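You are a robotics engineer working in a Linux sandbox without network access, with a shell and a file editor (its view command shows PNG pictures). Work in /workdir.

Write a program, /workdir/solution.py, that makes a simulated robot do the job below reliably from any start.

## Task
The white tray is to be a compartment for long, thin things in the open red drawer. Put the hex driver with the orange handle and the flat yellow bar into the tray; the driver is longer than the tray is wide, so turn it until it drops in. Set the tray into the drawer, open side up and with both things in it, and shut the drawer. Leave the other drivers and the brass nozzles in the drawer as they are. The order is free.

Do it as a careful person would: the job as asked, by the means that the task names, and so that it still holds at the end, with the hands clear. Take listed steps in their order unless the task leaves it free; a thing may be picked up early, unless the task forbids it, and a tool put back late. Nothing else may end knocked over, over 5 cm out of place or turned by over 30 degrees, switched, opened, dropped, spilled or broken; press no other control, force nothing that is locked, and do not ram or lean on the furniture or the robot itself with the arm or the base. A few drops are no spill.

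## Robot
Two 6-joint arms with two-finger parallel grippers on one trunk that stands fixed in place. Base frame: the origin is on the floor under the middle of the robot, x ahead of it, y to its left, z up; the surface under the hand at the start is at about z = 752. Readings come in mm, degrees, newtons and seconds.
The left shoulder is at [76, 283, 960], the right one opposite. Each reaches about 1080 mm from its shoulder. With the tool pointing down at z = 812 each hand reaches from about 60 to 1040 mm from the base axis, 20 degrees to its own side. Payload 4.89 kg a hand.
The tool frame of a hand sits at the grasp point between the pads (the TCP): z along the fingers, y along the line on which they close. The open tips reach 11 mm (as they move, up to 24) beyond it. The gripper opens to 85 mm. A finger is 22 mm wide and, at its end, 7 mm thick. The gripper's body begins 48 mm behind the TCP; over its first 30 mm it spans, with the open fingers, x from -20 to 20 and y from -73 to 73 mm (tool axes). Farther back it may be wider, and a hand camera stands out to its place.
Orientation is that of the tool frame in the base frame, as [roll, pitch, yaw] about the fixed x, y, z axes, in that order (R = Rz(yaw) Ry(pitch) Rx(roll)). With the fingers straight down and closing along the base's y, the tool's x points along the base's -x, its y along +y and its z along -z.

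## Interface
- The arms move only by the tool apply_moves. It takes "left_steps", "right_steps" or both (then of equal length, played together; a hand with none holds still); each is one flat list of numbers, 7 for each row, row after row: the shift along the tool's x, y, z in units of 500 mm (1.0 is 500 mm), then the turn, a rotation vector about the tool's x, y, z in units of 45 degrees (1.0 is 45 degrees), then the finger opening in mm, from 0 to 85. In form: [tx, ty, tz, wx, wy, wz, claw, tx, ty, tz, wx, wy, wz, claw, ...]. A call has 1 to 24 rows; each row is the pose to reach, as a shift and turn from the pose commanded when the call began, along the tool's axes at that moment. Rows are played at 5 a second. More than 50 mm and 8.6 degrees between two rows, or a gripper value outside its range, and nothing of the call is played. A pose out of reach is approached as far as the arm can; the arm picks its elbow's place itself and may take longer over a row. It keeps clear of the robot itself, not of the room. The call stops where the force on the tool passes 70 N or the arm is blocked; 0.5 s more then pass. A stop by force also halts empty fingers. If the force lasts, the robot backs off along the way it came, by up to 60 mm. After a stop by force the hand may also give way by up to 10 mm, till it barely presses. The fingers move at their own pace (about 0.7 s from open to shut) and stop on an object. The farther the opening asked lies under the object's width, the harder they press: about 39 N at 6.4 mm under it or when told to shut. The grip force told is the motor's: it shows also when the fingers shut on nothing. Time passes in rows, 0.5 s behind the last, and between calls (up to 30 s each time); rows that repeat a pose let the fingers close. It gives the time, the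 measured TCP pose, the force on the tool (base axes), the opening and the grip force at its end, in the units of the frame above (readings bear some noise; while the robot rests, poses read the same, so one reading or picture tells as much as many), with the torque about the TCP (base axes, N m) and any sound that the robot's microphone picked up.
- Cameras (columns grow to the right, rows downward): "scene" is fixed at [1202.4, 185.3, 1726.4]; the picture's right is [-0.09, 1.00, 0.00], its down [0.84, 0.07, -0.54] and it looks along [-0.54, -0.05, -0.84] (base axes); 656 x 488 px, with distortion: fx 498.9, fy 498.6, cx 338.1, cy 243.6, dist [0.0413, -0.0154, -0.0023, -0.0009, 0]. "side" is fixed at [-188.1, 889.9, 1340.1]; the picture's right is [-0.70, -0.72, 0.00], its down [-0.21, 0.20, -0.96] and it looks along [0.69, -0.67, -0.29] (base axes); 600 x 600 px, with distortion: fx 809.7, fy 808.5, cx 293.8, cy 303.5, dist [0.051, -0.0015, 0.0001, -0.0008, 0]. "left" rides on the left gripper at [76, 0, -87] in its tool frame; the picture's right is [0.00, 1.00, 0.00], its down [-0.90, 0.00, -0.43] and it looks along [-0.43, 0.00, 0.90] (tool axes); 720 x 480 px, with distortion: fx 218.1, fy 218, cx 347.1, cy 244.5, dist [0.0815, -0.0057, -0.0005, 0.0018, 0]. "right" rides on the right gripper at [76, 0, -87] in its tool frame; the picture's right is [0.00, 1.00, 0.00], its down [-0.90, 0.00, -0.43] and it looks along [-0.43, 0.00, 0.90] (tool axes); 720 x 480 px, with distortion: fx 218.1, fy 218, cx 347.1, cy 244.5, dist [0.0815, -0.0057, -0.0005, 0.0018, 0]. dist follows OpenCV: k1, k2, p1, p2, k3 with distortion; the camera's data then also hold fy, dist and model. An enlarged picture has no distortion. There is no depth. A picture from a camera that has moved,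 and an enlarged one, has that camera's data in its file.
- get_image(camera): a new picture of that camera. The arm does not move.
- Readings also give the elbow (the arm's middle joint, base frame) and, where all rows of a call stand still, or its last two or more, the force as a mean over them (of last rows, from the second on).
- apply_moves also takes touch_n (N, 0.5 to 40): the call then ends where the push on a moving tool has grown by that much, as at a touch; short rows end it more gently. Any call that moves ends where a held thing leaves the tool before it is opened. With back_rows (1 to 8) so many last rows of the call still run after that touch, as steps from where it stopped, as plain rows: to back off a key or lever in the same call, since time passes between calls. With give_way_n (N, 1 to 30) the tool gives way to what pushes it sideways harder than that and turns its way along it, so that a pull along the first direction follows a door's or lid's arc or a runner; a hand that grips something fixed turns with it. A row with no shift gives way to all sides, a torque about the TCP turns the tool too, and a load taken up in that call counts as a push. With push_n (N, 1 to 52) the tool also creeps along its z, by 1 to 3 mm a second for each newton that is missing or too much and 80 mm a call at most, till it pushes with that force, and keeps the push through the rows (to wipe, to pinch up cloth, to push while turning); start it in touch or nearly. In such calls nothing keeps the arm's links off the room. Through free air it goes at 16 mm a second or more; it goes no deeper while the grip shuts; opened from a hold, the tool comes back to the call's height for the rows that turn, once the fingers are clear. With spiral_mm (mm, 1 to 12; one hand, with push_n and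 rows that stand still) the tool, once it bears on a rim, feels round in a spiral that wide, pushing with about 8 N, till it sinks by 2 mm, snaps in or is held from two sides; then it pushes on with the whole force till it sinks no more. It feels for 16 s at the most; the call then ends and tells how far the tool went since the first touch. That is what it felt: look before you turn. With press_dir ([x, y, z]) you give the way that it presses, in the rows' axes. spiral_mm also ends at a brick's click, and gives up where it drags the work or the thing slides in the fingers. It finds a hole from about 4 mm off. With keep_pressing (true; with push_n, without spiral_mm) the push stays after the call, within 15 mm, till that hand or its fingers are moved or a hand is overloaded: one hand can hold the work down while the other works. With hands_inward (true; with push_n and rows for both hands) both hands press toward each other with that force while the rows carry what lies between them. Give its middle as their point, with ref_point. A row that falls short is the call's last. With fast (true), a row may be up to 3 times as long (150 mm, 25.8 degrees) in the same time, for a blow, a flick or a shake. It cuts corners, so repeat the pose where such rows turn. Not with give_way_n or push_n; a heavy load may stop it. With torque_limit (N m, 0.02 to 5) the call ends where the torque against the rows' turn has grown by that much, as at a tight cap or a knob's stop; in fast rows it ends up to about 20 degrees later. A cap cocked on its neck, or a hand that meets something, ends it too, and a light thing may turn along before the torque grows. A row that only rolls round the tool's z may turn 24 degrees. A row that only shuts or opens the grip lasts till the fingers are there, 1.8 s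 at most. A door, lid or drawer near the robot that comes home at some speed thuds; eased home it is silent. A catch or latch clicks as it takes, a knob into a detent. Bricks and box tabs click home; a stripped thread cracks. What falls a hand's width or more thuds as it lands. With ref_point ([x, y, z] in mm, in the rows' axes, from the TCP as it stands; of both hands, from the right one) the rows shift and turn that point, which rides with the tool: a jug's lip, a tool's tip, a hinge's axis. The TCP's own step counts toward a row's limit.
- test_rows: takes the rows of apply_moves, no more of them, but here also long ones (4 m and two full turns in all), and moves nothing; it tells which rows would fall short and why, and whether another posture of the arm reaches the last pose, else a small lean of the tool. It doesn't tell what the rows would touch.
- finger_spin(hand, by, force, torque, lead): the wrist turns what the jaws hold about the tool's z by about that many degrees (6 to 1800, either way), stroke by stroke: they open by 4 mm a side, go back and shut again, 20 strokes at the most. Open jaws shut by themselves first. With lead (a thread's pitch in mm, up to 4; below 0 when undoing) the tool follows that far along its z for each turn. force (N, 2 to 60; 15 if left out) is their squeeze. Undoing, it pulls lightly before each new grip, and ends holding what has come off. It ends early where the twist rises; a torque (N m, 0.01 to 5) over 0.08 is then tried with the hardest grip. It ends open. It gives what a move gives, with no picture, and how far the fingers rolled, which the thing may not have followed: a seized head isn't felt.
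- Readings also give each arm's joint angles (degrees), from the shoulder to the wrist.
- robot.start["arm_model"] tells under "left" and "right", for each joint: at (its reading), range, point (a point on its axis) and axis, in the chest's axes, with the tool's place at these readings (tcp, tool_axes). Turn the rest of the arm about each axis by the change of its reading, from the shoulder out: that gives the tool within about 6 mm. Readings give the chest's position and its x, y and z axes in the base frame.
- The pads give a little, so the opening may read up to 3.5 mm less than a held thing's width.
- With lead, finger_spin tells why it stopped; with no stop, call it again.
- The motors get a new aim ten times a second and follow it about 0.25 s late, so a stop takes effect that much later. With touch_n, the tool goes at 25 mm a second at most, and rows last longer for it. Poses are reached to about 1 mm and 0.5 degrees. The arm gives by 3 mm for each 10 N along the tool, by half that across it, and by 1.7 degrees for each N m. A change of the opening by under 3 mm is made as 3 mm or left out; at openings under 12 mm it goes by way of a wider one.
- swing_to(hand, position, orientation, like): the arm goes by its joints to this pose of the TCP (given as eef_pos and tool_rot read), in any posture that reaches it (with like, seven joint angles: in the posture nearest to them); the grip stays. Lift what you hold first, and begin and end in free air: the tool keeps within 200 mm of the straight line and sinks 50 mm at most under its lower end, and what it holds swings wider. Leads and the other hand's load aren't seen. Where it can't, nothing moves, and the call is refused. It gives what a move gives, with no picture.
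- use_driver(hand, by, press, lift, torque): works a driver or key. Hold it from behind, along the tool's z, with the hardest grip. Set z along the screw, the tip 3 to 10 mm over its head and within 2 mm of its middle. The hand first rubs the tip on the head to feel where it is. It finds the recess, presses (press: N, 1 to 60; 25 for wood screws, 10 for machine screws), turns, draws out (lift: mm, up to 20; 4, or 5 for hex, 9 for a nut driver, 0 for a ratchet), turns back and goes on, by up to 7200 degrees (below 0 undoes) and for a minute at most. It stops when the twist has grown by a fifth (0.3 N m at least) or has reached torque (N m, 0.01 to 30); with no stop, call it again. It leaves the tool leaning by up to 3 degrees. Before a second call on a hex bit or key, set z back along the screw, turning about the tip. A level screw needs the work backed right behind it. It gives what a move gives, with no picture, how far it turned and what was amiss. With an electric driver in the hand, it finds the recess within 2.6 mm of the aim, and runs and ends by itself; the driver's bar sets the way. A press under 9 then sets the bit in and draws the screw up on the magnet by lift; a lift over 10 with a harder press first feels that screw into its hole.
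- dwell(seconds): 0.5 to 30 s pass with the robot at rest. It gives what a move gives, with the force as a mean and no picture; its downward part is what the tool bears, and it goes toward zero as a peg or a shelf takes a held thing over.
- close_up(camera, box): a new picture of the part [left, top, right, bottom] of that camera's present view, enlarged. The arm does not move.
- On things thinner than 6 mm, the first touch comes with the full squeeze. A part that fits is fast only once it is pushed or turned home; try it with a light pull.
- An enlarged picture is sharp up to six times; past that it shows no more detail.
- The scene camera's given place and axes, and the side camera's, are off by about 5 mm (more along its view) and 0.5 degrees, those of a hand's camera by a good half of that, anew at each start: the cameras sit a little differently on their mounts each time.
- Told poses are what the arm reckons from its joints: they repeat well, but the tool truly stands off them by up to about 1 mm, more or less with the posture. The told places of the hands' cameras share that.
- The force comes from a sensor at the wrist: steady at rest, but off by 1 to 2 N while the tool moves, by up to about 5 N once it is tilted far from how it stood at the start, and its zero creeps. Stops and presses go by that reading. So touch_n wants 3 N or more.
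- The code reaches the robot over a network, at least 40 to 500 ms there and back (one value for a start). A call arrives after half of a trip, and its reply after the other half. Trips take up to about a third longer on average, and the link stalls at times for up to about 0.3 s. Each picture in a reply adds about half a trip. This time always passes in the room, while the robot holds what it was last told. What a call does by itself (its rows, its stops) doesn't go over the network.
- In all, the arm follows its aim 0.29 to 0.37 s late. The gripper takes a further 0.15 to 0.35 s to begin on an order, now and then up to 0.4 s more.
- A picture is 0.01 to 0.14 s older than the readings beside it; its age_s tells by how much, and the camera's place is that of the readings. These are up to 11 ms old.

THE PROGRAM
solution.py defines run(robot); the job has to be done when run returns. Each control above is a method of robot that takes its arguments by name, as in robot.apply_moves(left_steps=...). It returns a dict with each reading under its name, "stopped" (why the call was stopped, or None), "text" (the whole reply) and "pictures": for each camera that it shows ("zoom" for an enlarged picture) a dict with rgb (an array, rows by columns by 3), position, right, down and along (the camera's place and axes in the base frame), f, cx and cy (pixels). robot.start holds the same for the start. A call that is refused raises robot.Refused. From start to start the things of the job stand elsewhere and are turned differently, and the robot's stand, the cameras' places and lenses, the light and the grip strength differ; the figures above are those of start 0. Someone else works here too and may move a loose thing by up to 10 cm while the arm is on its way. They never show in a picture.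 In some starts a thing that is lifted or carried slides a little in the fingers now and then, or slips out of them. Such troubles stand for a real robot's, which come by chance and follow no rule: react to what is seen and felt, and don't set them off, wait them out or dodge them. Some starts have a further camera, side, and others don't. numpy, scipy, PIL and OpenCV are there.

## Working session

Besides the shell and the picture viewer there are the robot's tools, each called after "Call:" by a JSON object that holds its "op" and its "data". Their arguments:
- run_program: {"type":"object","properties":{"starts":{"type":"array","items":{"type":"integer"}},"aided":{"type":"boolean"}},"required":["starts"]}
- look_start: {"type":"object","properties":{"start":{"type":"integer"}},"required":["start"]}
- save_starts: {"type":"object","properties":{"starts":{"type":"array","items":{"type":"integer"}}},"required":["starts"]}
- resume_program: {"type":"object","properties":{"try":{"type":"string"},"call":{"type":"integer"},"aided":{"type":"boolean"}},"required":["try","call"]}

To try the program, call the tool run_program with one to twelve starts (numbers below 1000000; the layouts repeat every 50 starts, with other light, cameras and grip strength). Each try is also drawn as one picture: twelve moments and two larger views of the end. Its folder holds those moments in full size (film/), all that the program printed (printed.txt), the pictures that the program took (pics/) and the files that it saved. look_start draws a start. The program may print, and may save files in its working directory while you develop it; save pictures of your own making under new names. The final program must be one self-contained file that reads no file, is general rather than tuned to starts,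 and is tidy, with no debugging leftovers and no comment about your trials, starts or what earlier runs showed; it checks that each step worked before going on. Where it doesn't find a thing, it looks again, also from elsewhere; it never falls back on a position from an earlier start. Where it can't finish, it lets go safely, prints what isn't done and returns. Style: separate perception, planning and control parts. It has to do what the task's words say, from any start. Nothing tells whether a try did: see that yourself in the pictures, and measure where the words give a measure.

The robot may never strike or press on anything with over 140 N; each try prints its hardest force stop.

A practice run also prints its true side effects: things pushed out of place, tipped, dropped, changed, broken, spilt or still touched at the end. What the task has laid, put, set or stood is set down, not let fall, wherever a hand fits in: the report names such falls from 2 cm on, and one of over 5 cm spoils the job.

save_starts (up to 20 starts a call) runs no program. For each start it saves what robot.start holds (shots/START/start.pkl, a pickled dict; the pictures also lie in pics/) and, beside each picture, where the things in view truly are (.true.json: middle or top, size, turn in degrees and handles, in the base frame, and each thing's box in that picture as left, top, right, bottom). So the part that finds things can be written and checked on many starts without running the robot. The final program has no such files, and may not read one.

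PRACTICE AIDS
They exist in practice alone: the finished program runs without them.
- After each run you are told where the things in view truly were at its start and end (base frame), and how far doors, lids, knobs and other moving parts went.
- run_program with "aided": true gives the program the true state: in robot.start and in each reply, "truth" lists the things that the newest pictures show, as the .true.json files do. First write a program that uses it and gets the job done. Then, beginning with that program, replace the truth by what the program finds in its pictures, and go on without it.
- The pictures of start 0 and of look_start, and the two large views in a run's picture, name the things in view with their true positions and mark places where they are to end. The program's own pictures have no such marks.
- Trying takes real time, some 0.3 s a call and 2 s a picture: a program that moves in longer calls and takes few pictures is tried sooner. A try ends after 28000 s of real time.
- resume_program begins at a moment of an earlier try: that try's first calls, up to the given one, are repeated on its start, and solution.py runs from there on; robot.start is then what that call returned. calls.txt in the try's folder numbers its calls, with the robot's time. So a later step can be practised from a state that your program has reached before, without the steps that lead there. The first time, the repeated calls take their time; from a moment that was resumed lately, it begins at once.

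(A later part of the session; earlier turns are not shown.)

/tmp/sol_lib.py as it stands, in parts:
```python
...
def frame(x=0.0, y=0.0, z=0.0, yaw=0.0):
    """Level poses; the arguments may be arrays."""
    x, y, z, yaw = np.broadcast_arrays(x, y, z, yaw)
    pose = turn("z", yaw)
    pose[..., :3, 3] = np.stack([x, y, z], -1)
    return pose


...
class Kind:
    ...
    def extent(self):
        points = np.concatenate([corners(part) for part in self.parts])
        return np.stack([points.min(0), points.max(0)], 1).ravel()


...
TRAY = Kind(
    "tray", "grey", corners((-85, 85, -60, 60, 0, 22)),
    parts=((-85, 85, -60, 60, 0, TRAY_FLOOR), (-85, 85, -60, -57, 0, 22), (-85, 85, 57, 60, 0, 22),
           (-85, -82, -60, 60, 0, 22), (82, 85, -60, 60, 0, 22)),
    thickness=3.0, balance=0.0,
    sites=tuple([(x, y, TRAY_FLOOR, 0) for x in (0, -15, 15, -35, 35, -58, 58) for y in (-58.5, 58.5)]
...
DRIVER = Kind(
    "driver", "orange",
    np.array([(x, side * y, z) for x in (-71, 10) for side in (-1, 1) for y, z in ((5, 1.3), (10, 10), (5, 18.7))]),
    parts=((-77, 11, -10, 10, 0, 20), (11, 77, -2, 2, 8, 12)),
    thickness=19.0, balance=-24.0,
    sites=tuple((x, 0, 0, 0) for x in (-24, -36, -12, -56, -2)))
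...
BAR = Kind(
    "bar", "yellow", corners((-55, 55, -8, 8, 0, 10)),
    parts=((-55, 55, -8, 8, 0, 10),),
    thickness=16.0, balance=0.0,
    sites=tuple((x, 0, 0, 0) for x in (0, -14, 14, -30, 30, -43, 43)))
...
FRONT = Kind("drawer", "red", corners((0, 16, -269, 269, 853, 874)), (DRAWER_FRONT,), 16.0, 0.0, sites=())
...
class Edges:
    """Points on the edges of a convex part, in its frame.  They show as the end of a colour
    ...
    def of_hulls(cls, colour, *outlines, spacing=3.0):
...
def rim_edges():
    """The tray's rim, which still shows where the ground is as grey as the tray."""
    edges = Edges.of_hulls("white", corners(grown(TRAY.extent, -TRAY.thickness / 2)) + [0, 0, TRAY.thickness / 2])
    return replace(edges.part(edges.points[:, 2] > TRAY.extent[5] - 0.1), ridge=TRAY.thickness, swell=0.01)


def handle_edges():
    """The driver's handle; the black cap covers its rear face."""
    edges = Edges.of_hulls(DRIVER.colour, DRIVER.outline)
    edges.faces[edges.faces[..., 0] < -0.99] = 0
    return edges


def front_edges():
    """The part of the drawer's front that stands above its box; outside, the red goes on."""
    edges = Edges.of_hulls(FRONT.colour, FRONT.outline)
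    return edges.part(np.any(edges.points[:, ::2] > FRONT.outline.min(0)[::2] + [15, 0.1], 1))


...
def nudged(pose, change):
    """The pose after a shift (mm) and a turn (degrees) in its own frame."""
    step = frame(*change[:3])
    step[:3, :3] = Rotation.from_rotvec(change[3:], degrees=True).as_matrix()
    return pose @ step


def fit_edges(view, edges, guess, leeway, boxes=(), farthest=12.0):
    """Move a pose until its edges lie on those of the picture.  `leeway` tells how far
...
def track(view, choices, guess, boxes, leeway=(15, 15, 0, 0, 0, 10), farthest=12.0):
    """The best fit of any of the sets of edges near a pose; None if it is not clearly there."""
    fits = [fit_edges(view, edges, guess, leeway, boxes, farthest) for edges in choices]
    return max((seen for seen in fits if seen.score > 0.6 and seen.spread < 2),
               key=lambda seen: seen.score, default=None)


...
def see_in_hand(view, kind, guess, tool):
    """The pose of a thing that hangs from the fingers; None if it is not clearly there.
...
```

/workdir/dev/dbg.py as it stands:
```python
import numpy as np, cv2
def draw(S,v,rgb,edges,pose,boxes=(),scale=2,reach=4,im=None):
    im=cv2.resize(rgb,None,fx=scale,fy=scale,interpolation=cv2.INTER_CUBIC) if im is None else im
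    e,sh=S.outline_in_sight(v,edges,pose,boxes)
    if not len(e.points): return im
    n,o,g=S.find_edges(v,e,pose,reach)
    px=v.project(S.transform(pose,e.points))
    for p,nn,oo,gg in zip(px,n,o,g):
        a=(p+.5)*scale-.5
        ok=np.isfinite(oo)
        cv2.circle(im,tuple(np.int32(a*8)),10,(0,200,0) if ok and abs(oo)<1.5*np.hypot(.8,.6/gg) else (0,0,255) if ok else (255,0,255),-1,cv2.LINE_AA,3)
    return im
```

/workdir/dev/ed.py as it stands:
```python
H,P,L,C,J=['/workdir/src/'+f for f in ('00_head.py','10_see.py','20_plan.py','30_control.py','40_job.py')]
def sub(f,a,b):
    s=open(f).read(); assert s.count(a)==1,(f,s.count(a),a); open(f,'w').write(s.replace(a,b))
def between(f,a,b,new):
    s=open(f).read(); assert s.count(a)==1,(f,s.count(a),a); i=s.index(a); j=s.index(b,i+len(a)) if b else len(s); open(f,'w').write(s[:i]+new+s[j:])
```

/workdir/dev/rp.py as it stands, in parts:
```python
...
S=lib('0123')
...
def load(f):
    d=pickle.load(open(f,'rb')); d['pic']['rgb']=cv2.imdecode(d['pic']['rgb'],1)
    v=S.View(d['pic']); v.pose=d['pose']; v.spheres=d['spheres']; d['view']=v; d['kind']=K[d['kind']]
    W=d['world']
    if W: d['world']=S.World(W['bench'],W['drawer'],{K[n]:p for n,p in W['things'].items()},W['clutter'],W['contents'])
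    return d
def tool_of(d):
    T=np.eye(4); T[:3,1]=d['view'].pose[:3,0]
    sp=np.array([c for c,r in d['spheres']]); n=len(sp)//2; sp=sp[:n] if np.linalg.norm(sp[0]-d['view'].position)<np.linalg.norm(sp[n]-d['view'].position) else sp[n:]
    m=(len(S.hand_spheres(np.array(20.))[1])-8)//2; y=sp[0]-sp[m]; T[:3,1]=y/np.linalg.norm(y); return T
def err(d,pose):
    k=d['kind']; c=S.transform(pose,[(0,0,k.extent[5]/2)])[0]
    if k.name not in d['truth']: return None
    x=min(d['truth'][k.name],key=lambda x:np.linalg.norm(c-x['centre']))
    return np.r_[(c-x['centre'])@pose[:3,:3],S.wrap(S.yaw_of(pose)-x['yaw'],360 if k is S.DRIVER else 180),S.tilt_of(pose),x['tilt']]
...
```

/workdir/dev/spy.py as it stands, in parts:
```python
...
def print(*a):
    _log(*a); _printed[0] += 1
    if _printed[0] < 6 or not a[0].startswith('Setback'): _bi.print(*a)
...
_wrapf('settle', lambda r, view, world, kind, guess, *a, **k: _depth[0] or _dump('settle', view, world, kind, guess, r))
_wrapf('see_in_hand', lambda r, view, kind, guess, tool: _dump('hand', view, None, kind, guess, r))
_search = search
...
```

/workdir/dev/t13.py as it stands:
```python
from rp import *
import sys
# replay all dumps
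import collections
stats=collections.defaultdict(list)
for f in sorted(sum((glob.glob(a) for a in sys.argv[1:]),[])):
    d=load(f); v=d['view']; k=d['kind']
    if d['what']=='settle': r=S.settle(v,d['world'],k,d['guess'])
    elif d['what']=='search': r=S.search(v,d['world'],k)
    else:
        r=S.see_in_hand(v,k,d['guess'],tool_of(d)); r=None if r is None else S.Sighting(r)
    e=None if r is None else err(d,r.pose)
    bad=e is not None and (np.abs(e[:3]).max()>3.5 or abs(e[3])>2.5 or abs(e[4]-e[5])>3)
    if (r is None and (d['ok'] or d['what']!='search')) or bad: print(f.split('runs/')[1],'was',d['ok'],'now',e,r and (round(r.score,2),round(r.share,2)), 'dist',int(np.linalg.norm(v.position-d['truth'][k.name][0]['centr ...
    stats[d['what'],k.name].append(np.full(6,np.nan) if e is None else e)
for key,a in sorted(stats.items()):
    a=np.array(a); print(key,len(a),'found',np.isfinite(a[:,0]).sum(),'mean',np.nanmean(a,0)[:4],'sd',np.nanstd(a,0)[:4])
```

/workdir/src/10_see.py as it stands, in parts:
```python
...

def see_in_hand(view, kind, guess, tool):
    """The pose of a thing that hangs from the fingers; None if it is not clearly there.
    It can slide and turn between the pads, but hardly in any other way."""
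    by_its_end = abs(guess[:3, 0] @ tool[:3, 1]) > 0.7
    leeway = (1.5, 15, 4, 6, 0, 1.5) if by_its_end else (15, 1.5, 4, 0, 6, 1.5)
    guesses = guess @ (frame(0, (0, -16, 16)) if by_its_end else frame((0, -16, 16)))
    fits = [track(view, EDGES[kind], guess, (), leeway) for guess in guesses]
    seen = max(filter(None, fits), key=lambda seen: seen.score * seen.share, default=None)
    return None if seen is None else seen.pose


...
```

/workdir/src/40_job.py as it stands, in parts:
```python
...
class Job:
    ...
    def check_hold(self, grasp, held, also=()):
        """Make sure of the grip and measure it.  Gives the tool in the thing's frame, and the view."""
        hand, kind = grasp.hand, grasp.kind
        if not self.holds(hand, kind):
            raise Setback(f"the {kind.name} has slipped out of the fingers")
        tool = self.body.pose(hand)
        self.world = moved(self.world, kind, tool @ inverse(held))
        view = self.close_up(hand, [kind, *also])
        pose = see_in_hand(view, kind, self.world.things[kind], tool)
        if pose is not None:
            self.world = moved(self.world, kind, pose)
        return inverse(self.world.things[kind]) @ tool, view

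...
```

View /workdir/v/a.png

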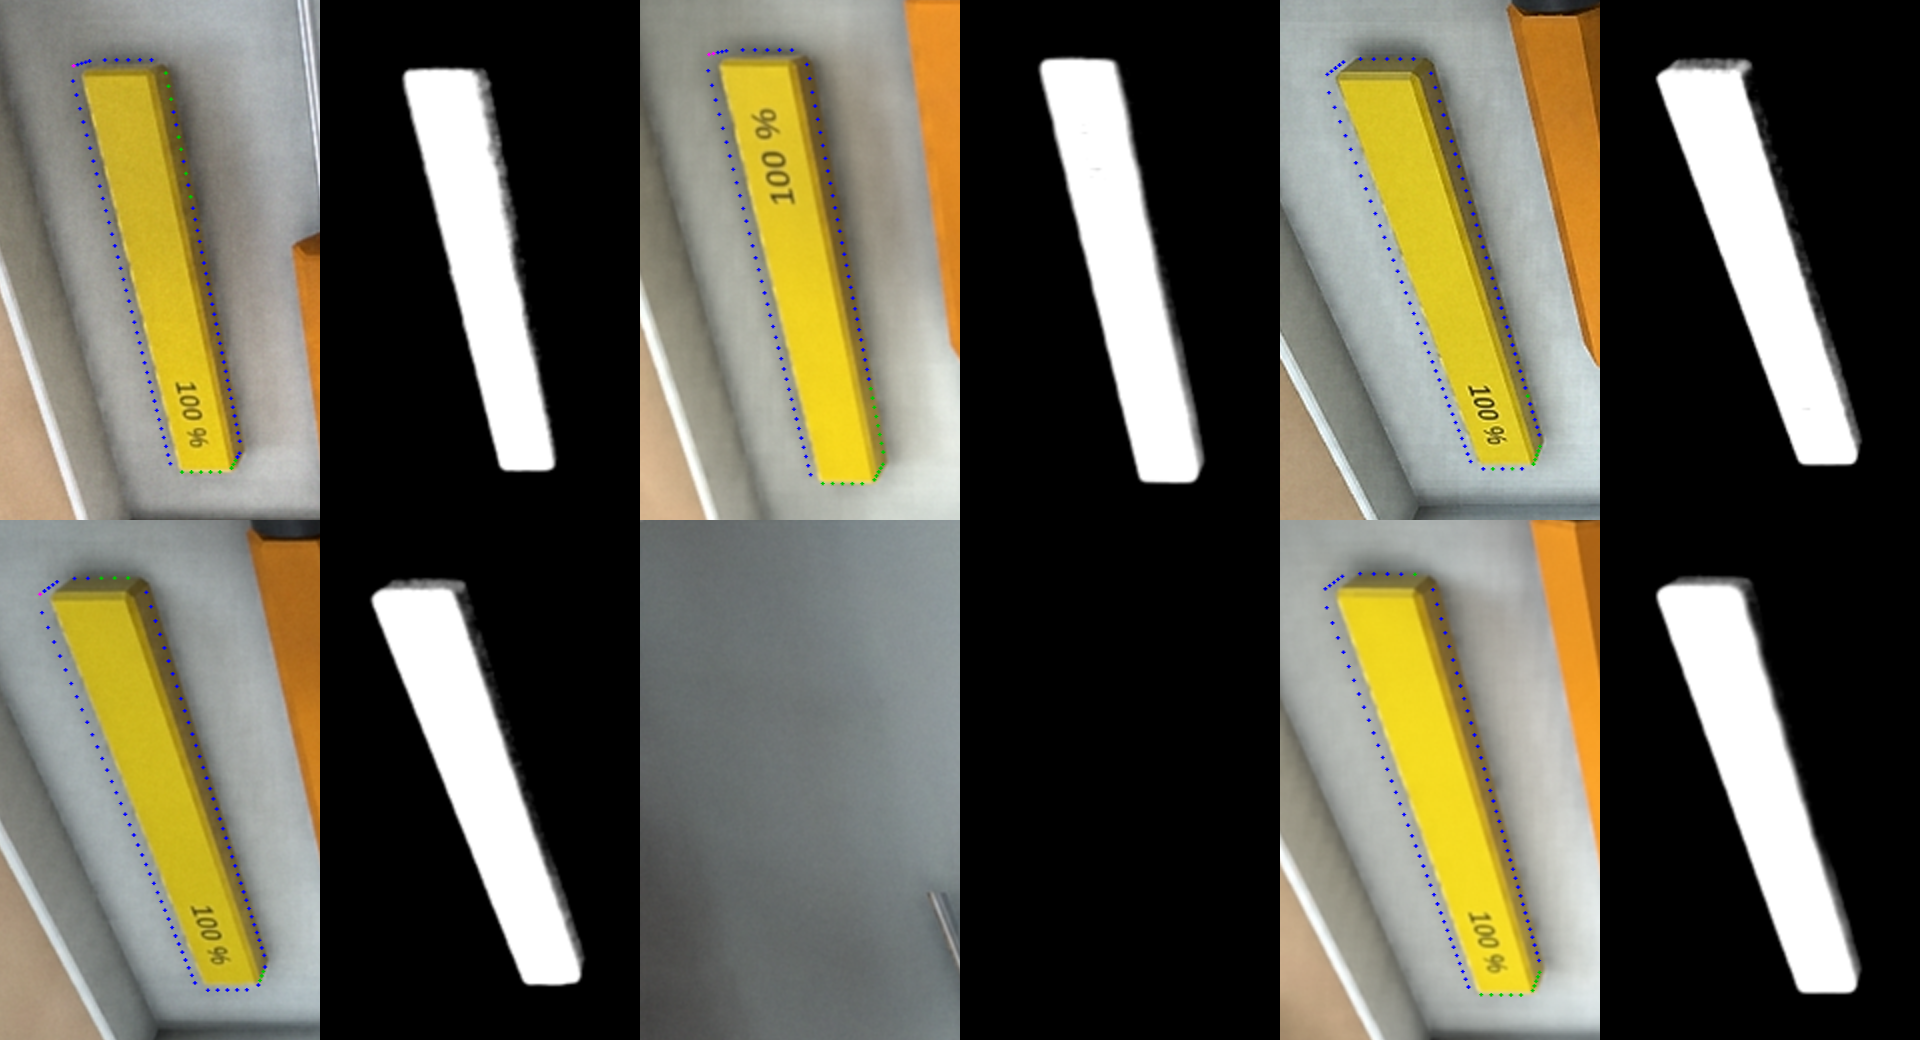

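```bash
cd /workdir/dev; cat > /tmp/e.py <<'E'
from ed import *
between(P,'EDGES = {TRAY','''

@dataclass
class Sighting''','''def bar_top_edges():
    """The bar's top alone, for where its sides lie in deep shade."""
    return Edges.of_hulls(BAR.colour, np.maximum(BAR.outline, (-np.inf, -np.inf, BAR.extent[5] - 2)))


EDGES = {TRAY: [Edges.of_hulls(TRAY.colour, TRAY.outline), rim_edges()], DRIVER: [handle_edges()],
         BAR: [Edges.of_hulls(BAR.colour, BAR.outline), bar_top_edges()], FRONT: [front_edges()]}
''')
between(P,'def track(','''

def camera_shift''','''def track(view, choices, guess, boxes, leeway=(15, 15, 0, 0, 0, 10), farthest=12.0):
    """The fit of one of the sets of edges near a pose, the first unless another is clearly
    better; None if the thing is not clearly there."""
    best = None
    for edges in choices:
        seen = fit_edges(view, edges, guess, leeway, boxes, farthest)
        if seen.spread < 2 and seen.score > (0.6 if best is None else best.score + 0.08):
            best = seen
    return best
''')
E
PYTHONPATH=. python3 /tmp/e.py; python3 t13.py '../runs/01[01]*/d*settle*.pkl' | grep -v " 46\. \| 90\. \| 180\. " > /tmp/o2.txt & python3 - <<'E'
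from rp import *
import collections
st=collections.defaultdict(list)
for f in sorted(glob.glob('../runs/0*/d*hand*.pkl')):
    if '011_start11' in f and 'd069'<f.split('/')[-1]<'d120': continue
    if f<'../runs/009': continue
    d=load(f); e=err(d,d['guess'])
    if e is None: continue
    st[d['kind'].name].append(e)
    if np.abs(e[:3]).max()>2.9 or (2<e[5]<30): print(f[8:],e)
for k,a in st.items(): print(k,np.median(a,0),np.std(a,0))
E
wait; cat /tmp/o2.txt
```

```text
009_start1/d085_039_hand_driver.pkl [ 3.3  0.9 11.   1.1  6.8  0. ]
009_start1/d087_040_hand_driver.pkl [2.2 0.7 6.1 0.4 0.1 4. ]
009_start2/d040_020_hand_bar.pkl [ 3.1  1.3 -1.  -0.1  0.1  0. ]
009_start2/d068_033_hand_tray.pkl [-1.3  1.5 -9.5  0.3  0.4  9. ]
009_start2/d070_034_hand_tray.pkl [  1.2   0.4 -15.   -0.3   0.3   4. ]
009_start2/d072_035_hand_tray.pkl [-1.5  1.1 -3.9 -0.   0.4  3. ]
010_start3/d060_029_hand_tray.pkl [-1.1 -5.1 36.3 -1.6  0.1  0. ]
010_start5/d023_012_hand_driver.pkl [-0.3 -0.5  0.2  0.1  0.3  3. ]
011_start10/d026_014_hand_tray.pkl [ 0.1 -7.5 -1.9  0.2  0.4  1. ]
011_start11/d067_031_hand_tray.pkl [ 0.6 -0.1  8.7 -0.2  0.3  4. ]
011_start13/d053_027_hand_tray.pkl [-1.9  1.4  6.   1.   0.   3. ]
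011_start14/d021_012_hand_driver.pkl [ 3.  -0.2 -0.7 -0.2  0.3  0. ]
011_start14/d036_018_hand_bar.pkl [ 0.3  1.3  3.2 -0.7  0.2  0. ]
011_start14/d076_039_hand_tray.pkl [ 0.5 -0.4  4.6 -0.1  0.4  3. ]
011_start19/d037_019_hand_bar.pkl [ 0.3  0.6  0.6 -0.4  0.4  3. ]
driver [ 0.4  0.1 -0.3  0.2  0.2  1. ] [ 1.4  0.6  2.   0.4  0.9 17.7]
bar [ 0.4  0.  -0.2 -0.   0.2  0. ] [1.4 0.6 0.9 0.3 0.1 0.8]
tray [-0.1  0.2  0.2  0.   0.2  1. ] [0.8 1.3 5.3 0.4 0.1 1.4]
010_start1/d009_006_settle_bar.pkl was True now [ 2.  -3.8  0.   0.4  0.   0. ] (np.float64(1.0), np.float64(1.0)) dist 640
010_start4/d008_006_settle_bar.pkl was True now [-3.7 -0.6  0.  -0.5  0.   0. ] (np.float64(0.97), np.float64(1.0)) dist 583
010_start8/d018_012_settle_driver.pkl was False now None None dist 164
011_start11/d038_018_settle_tray.pkl was True now [-3.7 -0.3  0.   0.4  0.   0. ] (np.float64(0.91), np.float64(0.64)) dist 173
011_start11/d127_050_settle_bar.pkl was False now None None dist 214
011_start12/d075_035_settle_bar.pkl was False now None None dist 202
011_start13/d009_006_settle_bar.pkl was True now [ 4.1 -2.3  0.   0.1  0.   0. ] (np.float64(1.0), np.float64(1.0)) dist 509
011_start14/d007_002_settle_tray.pkl was True now [-2.3 -3.7  0.   0.1  0.   0. ] (np.float64(0.98), np.float64(1.0)) dist 445
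011_start14/d009_006_settle_bar.pkl was True now [-5.2 -1.5  0.   0.5  0.   0. ] (np.float64(1.0), np.float64(1.0)) dist 513
011_start14/d029_016_settle_bar.pkl was True now [-4.1  0.3  0.   0.4  0.   0. ] (np.float64(0.95), np.float64(1.0)) dist 183
011_start17/d015_010_settle_driver.pkl was False now None None dist 182
('settle', 'bar') 117 found 115 mean [-0.   0.1  0.   0. ] sd [1.3 1.  0.  0.4]
('settle', 'driver') 106 found 104 mean [-0.2 -0.1  0.   0.2] sd [1.  0.8 0.  0.4]
('settle', 'tray') 147 found 147 mean [-0.3 -0.1  0.   0.1] sd [1.  0.9 0.  0.3]
```

```bash
cd /workdir/dev; python3 - <<'E'
from rp import *
import collections
D=[]
for f in sorted(glob.glob('../runs/0*/d*hand_[db]*.pkl')):
    if f<'../runs/009': continue
    d=load(f)
    if err(d,d['guess']) is not None: D.append((f,d))
for lee in ((15,1.5,4,0,6,1.5),(4,1.5,4,0,6,1.5),(1.5,1.5,4,0,6,1.5),(0.5,1.5,4,0,6,1.5),(15,1.5,0.5,0,6,1.5),(15,1.5,0.1,0,6,1.5)):
    st=collections.defaultdict(list)
    for f,d in D:
        s=S.track(d['view'],S.EDGES[d['kind']],d['guess'],(),lee)
        if s: st[d['kind'].name].append(err(d,s.pose))
    print(lee,*[f"{k} n{len(a)} x {np.mean(a,0)[0]:.1f}+-{np.std(a,0)[0]:.1f} max {np.abs(a).max(0)[0]:.1f} z {np.mean(a,0)[2]:.1f}+-{np.std(a,0)[2]:.1f} |" for k,a in st.items()])
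E
```

```text
(15, 1.5, 4, 0, 6, 1.5) driver n49 x 0.4+-1.9 max 4.7 z -1.1+-1.4 | bar n44 x 0.3+-1.7 max 5.3 z -1.0+-0.9 |
(4, 1.5, 4, 0, 6, 1.5) driver n49 x 0.3+-1.7 max 3.6 z -0.9+-1.5 | bar n44 x 0.4+-1.6 max 3.1 z -0.9+-0.9 |
(1.5, 1.5, 4, 0, 6, 1.5) driver n49 x 0.3+-1.5 max 3.2 z -0.6+-1.6 | bar n44 x 0.4+-1.5 max 3.1 z -0.7+-0.9 |
(0.5, 1.5, 4, 0, 6, 1.5) driver n49 x 0.3+-1.4 max 3.4 z -0.3+-1.8 | bar n44 x 0.3+-1.4 max 3.2 z -0.5+-1.1 |
(15, 1.5, 0.5, 0, 6, 1.5) driver n49 x 0.2+-1.7 max 5.9 z -0.1+-2.0 | bar n44 x 0.3+-1.7 max 6.7 z -0.2+-0.9 |
(15, 1.5, 0.1, 0, 6, 1.5) driver n49 x 0.1+-1.7 max 5.9 z -0.0+-2.0 | bar n44 x 0.3+-1.7 max 6.8 z -0.2+-0.9 |
```

```bash
cd /workdir/dev; cat > /tmp/e.py <<'E'
from ed import *
between(P,'def see_in_hand(','''

# =====''','''def see_in_hand(view, kind, guess, tool, hanging):
    """The pose of a thing that is held; None if it is not clearly there.  It can slide and
    turn between the pads, mostly downward if it hangs, but hardly in any other way."""
    along, down, pitch = (3, 4, 6) if hanging else (15, 1, 1)
    by_its_end = abs(guess[:3, 0] @ tool[:3, 1]) > 0.7
    leeway = (1.5, along, down, pitch, 0, 1.5) if by_its_end else (along, 1.5, down, 0, pitch, 1.5)
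    best, merit = None, 0.0
    for shift in (0, -15, 15, -30, 30):
        seen = track(view, EDGES[kind], guess @ (frame(0, shift) if by_its_end else frame(shift)), (), leeway)
        if seen and seen.score * seen.share > merit:
            best, merit = seen.pose, 1.04 * seen.score * seen.share
    return best
''')
sub(J,'self.world.things[kind], tool)','self.world.things[kind], tool, grasp.balanced)')
s=open('/workdir/dev/spy.py').read().replace("guess, tool:","guess, *a:"); open('/workdir/dev/spy.py','w').write(s)
sub('/workdir/dev/t13.py',"tool_of(d))","tool_of(d),d['guess'][2,3]>915 or d['guess'][2,3]<880)")
E
PYTHONPATH=. python3 /tmp/e.py; python3 t13.py '../runs/009*/d*hand*.pkl' '../runs/01[01]*/d*hand*.pkl' | grep -v 011_start11
```

```text
009_start0/d037_018_hand_bar.pkl was True now [0.2 0.1 4.1 0.9 3.  1. ] (0.0, 0.0) dist 133
009_start1/d037_017_hand_driver.pkl was True now [-29.6   0.7  -3.2  -0.    9.2   2. ] (0.0, 0.0) dist 121
009_start1/d085_039_hand_driver.pkl was True now [2.8 0.9 7.2 1.1 4.2 0. ] (0.0, 0.0) dist 123
009_start1/d087_040_hand_driver.pkl was True now [-4.3  0.9 -4.5  0.3  4.4  4. ] (0.0, 0.0) dist 123
009_start1/d116_056_hand_driver.pkl was True now [1.5 1.  4.2 0.  2.7 1. ] (0.0, 0.0) dist 114
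009_start2/d023_013_hand_driver.pkl was True now [ 6.7 -0.5 -7.6 -0.4  4.5  1. ] (0.0, 0.0) dist 138
009_start2/d068_033_hand_tray.pkl was True now [ 1.   2.4 -9.7 -0.8  0.5  9. ] (0.0, 0.0) dist 140
009_start2/d070_034_hand_tray.pkl was True now [  1.6  -0.1 -15.7  -0.4   0.6   4. ] (0.0, 0.0) dist 139
009_start2/d072_035_hand_tray.pkl was True now [-0.8  1.  -3.9  0.1  0.5  3. ] (0.0, 0.0) dist 139
010_start2/d022_012_hand_driver.pkl was True now [ 7.1 -0.1 -9.2  0.4  5.4  1. ] (0.0, 0.0) dist 138
010_start3/d060_029_hand_tray.pkl was False now None None dist 172
010_start5/d023_012_hand_driver.pkl was True now [-0.2  0.4 -5.7 -0.3  5.2  3. ] (0.0, 0.0) dist 132
010_start5/d039_018_hand_bar.pkl was True now [  9.7   0.  -10.6   0.2   3.4   1. ] (0.0, 0.0) dist 139
010_start7/d038_019_hand_bar.pkl was True now [-9.5  0.5 -9.6  0.2  3.9  1. ] (0.0, 0.0) dist 137
010_start8/d026_015_hand_driver.pkl was True now [31.8 -0.4  2.1  0.2 20.6  0. ] (0.0, 0.0) dist 155
010_start8/d041_020_hand_driver.pkl was True now [34.9 -0.3  3.1  0.  20.8  0. ] (0.0, 0.0) dist 154
011_start10/d024_013_hand_tray.pkl was True now [ -1.1 -11.9  -2.8  -0.1   0.6   0. ] (0.0, 0.0) dist 156
011_start10/d038_017_hand_driver.pkl was True now [ 4.8 -1.1 -8.2  1.   3.9  0. ] (0.0, 0.0) dist 145
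011_start10/d040_018_hand_driver.pkl was True now [ 5.9 -1.  -8.6  0.7  5.8  1. ] (0.0, 0.0) dist 144
011_start12/d039_017_hand_driver.pkl was True now [ 9.1 -0.8 -7.4 -0.4  3.   0. ] (0.0, 0.0) dist 143
011_start12/d041_018_hand_driver.pkl was True now [10.5 -0.6 -9.2 -0.5  3.4  1. ] (0.0, 0.0) dist 143
011_start13/d021_012_hand_driver.pkl was True now [-12.4   1.  -18.5   0.5   6.2   0. ] (0.0, 0.0) dist 106
011_start13/d023_013_hand_driver.pkl was True now [-13.8   0.9 -20.6   0.2   7.4   0. ] (0.0, 0.0) dist 107
011_start13/d036_018_hand_bar.pkl was True now [11.1 -0.2 -5.9  0.4  1.3  0. ] (0.0, 0.0) dist 135
011_start13/d038_019_hand_bar.pkl was True now [13.5 -0.7 -7.1  0.1  1.2  0. ] (0.0, 0.0) dist 135
011_start14/d019_011_hand_driver.pkl was True now [33.2  1.3  3.   0.6 20.3  0. ] (0.0, 0.0) dist 146
011_start14/d021_012_hand_driver.pkl was True now [35.8 -0.   3.5 -1.6 20.1  0. ] (0.0, 0.0) dist 146
011_start14/d034_017_hand_bar.pkl was True now [-15.7   2.2  -3.    0.1   1.3   1. ] (0.0, 0.0) dist 131
011_start15/d022_012_hand_driver.pkl was True now [-3.8  1.2 -9.4  0.5  4.6  2. ] (0.0, 0.0) dist 112
011_start16/d046_018_hand_driver.pkl was True now [ 9.  -0.7 -6.5 -0.2  5.3 90. ] (0.0, 0.0) dist 144
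011_start16/d048_019_hand_driver.pkl was True now [ 9.8 -1.4 -7.5 -0.1  4.4 90. ] (0.0, 0.0) dist 144
011_start17/d023_013_hand_driver.pkl was True now [35.   0.3  3.8  0.  20.8  1. ] (0.0, 0.0) dist 150
011_start19/d023_013_hand_driver.pkl was True now [ 5.6  0.3 -7.3  0.5  5.4  1. ] (0.0, 0.0) dist 138
('hand', 'bar') 44 found 44 mean [ 0.6  0.2 -1.3  0. ] sd [4.3 0.6 2.6 0.4]
('hand', 'driver') 49 found 49 mean [ 3.7  0.1 -2.7  0.1] sd [12.   0.7  5.1  0.5]
('hand', 'tray') 78 found 77 mean [-0.1  0.2  0.2  0.1] sd [0.8 1.6 3.1 0.4]
```

View /workdir/v/b.png

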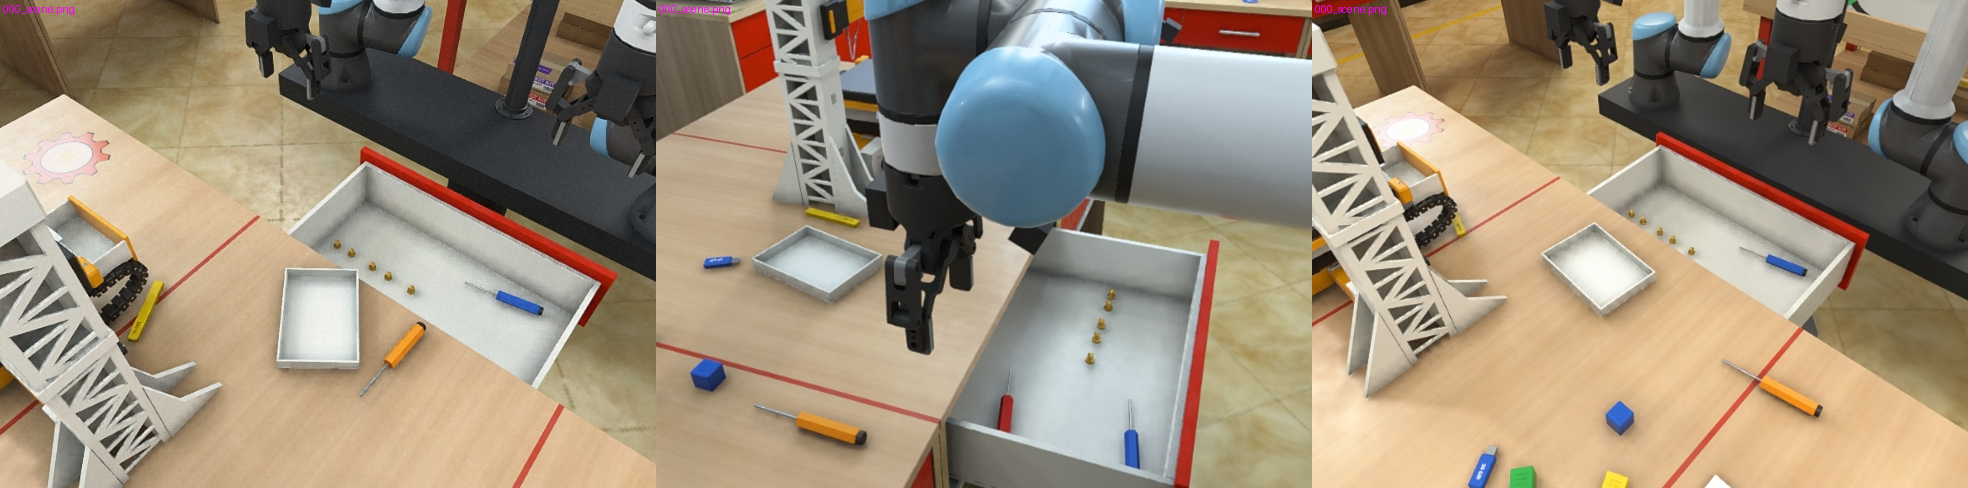

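```bash
cd /workdir/dev; cat > /tmp/e.py <<'E'
from ed import *
between(P,'    best, merit = None, 0.0','''

# =====''','''    best = track(view, EDGES[kind], guess, (), leeway)
    if best is None or best.score < 0.85:
        leeway = np.where(np.arange(6) == by_its_end, 15, leeway)
        fits = [track(view, EDGES[kind], guess @ (frame(0, shift) if by_its_end else frame(shift)), (), leeway)
                for shift in (0, -16, 16)]
        best = max(filter(None, fits), key=lambda seen: seen.score, default=best)
    return None if best is None else best.pose
''')
E
PYTHONPATH=. python3 /tmp/e.py; python3 t13.py '../runs/009*/d*hand*.pkl' '../runs/01[01]*/d*hand*.pkl' | grep -v 011_start11; python3 - <<'E'
from rp import *
# robustness to a shift along the pads
for kind in ('driver','bar','tray'):
  for dx,dz,dp in ((8,0,0),(-8,0,0),(15,0,0),(-15,0,0),(0,6,4),(0,9,-6)):
    E=[]
    for f in sorted(glob.glob(f'../runs/011*/d*hand_{kind}.pkl'))[::2][:14]:
        if '011_start11' in f or '011_start10' in f: continue
        d=load(f); g=S.nudged(d['guess'],np.array([dx,0,dz,0,dp,0.])); r=S.see_in_hand(d['view'],d['kind'],g,tool_of(d),True)
        E.append(np.full(6,np.nan) if r is None else err(d,r))
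    E=np.array(E); print(kind,dx,dz,dp,'x',E[:,0],'z',E[:,2])
E
```

```text
009_start1/d085_039_hand_driver.pkl was True now [2.8 0.9 7.2 1.1 4.2 0. ] (0.0, 0.0) dist 123
009_start1/d087_040_hand_driver.pkl was True now [0.9 1.  4.  0.4 0.9 4. ] (0.0, 0.0) dist 123
009_start2/d068_033_hand_tray.pkl was True now [ 1.   2.4 -9.7 -0.8  0.5  9. ] (0.0, 0.0) dist 140
009_start2/d070_034_hand_tray.pkl was True now [  1.6  -0.1 -15.7  -0.4   0.6   4. ] (0.0, 0.0) dist 139
009_start2/d072_035_hand_tray.pkl was True now [-0.8  1.  -3.9  0.1  0.5  3. ] (0.0, 0.0) dist 139
010_start3/d060_029_hand_tray.pkl was False now None None dist 172
011_start10/d024_013_hand_tray.pkl was True now [ -1.1 -11.9  -2.8  -0.1   0.6   0. ] (0.0, 0.0) dist 156
011_start16/d046_018_hand_driver.pkl was True now [ 0.7 -0.2  0.4 -0.2  1.7 90. ] (0.0, 0.0) dist 144
011_start16/d048_019_hand_driver.pkl was True now [ 1.5 -0.7 -0.2 -0.1  0.5 90. ] (0.0, 0.0) dist 144
('hand', 'bar') 44 found 44 mean [ 0.4  0.2 -0.8 -0. ] sd [1.5 0.6 0.9 0.4]
('hand', 'driver') 49 found 49 mean [ 0.3  0.1 -0.8  0.1] sd [1.6 0.7 1.5 0.4]
('hand', 'tray') 78 found 77 mean [-0.1  0.2  0.2  0.1] sd [0.8 1.6 3.1 0.4]
driver 8 0 0 x [5.4 2.  5.7 1.3 5.3 7.4 3.8 3.4] z [-4.2  3.  -3.   2.3 -3.2 -3.  -4.9 -4.4]
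driver -8 0 0 x [-3.1 -4.5 -4.2 -1.8  1.7 -2.3 -1.7 -2.1] z [ 2.3 -5.1  2.  -4.6 -0.3  2.   1.6  1.9]
driver 15 0 0 x [ 9.1  5.3 10.7  3.1  9.  12.4  5.8  5.4] z [-7.4  6.4 -5.9  5.4 -6.5 -6.  -8.2 -7.5]
driver -15 0 0 x [-7.9 -7.1 -9.9 -2.9  1.3 -7.8 -5.  -5.5] z [ 5.4 -8.9  4.8 -7.7 -0.1  4.8  4.5  4.9]
driver 0 6 4 x [-0.2  0.  -0.2  0.7 -0.7  1.6 -0.3 -0.7] z [0.3 0.8 0.1 1.3 1.6 0.1 0.1 0.5]
driver 0 9 -6 x [-0.2  1.4 -0.2  2.  -2.7  1.5 -0.2 -0.5] z [0.3 2.5 0.1 3.8 3.1 0.2 0.1 0.4]
bar 8 0 0 x [ 2.2  6.1  4.   3.6 -0.4 -1.1  1.5  1.2] z [-3.4 -3.1  3.2 -4.7  1.8  0.9 -1.9 -1.2]
bar -8 0 0 x [ 0.6 -6.1 -9.8 -1.3 -2.5 -2.4  1.1  0.9] z [ 1.   2.8 -1.   2.  -3.5 -3.1 -0.5  0.1]
bar 15 0 0 x [ 9.8 11.1  9.9  5.5  1.2 -0.4 11.2  0.1] z [-7.  -5.9  4.8 -7.9  4.8  2.7 -7.6 -0.4]
bar -15 0 0 x [ -0.6 -11.3 -15.7  -4.2 -10.4  -9.    0.8   0.7] z [ 3.6  5.  -3.   5.3 -6.7 -6.1  0.1  0.6]
bar 0 6 4 x [ 0.4 -1.5 -2.1 -0.3 -0.7 -1.3  0.9  0.7] z [1.7 0.7 1.5 0.9 1.2 0.6 0.9 1.9]
bar 0 9 -6 x [ 0.4 -1.5 -1.1 -0.4  0.7 -0.4  0.9  0.4] z [1.7 0.7 1.7 1.  4.1 2.9 0.7 7.5]
tray 8 0 0 x [-0.1  1.2] z [-1.5 -0.7]
tray -8 0 0 x [-1.1  0.6] z [0.3 0.6]
tray 15 0 0 x [0.4 1.5] z [-2.2 -1.3]
tray -15 0 0 x [-1.6  0.9] z [ 1.1 -0.1]
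tray 0 6 4 x [-1.   0.6] z [0.4 0.6]
tray 0 9 -6 x [-1.2  0.5] z [0.9 0.9]
```

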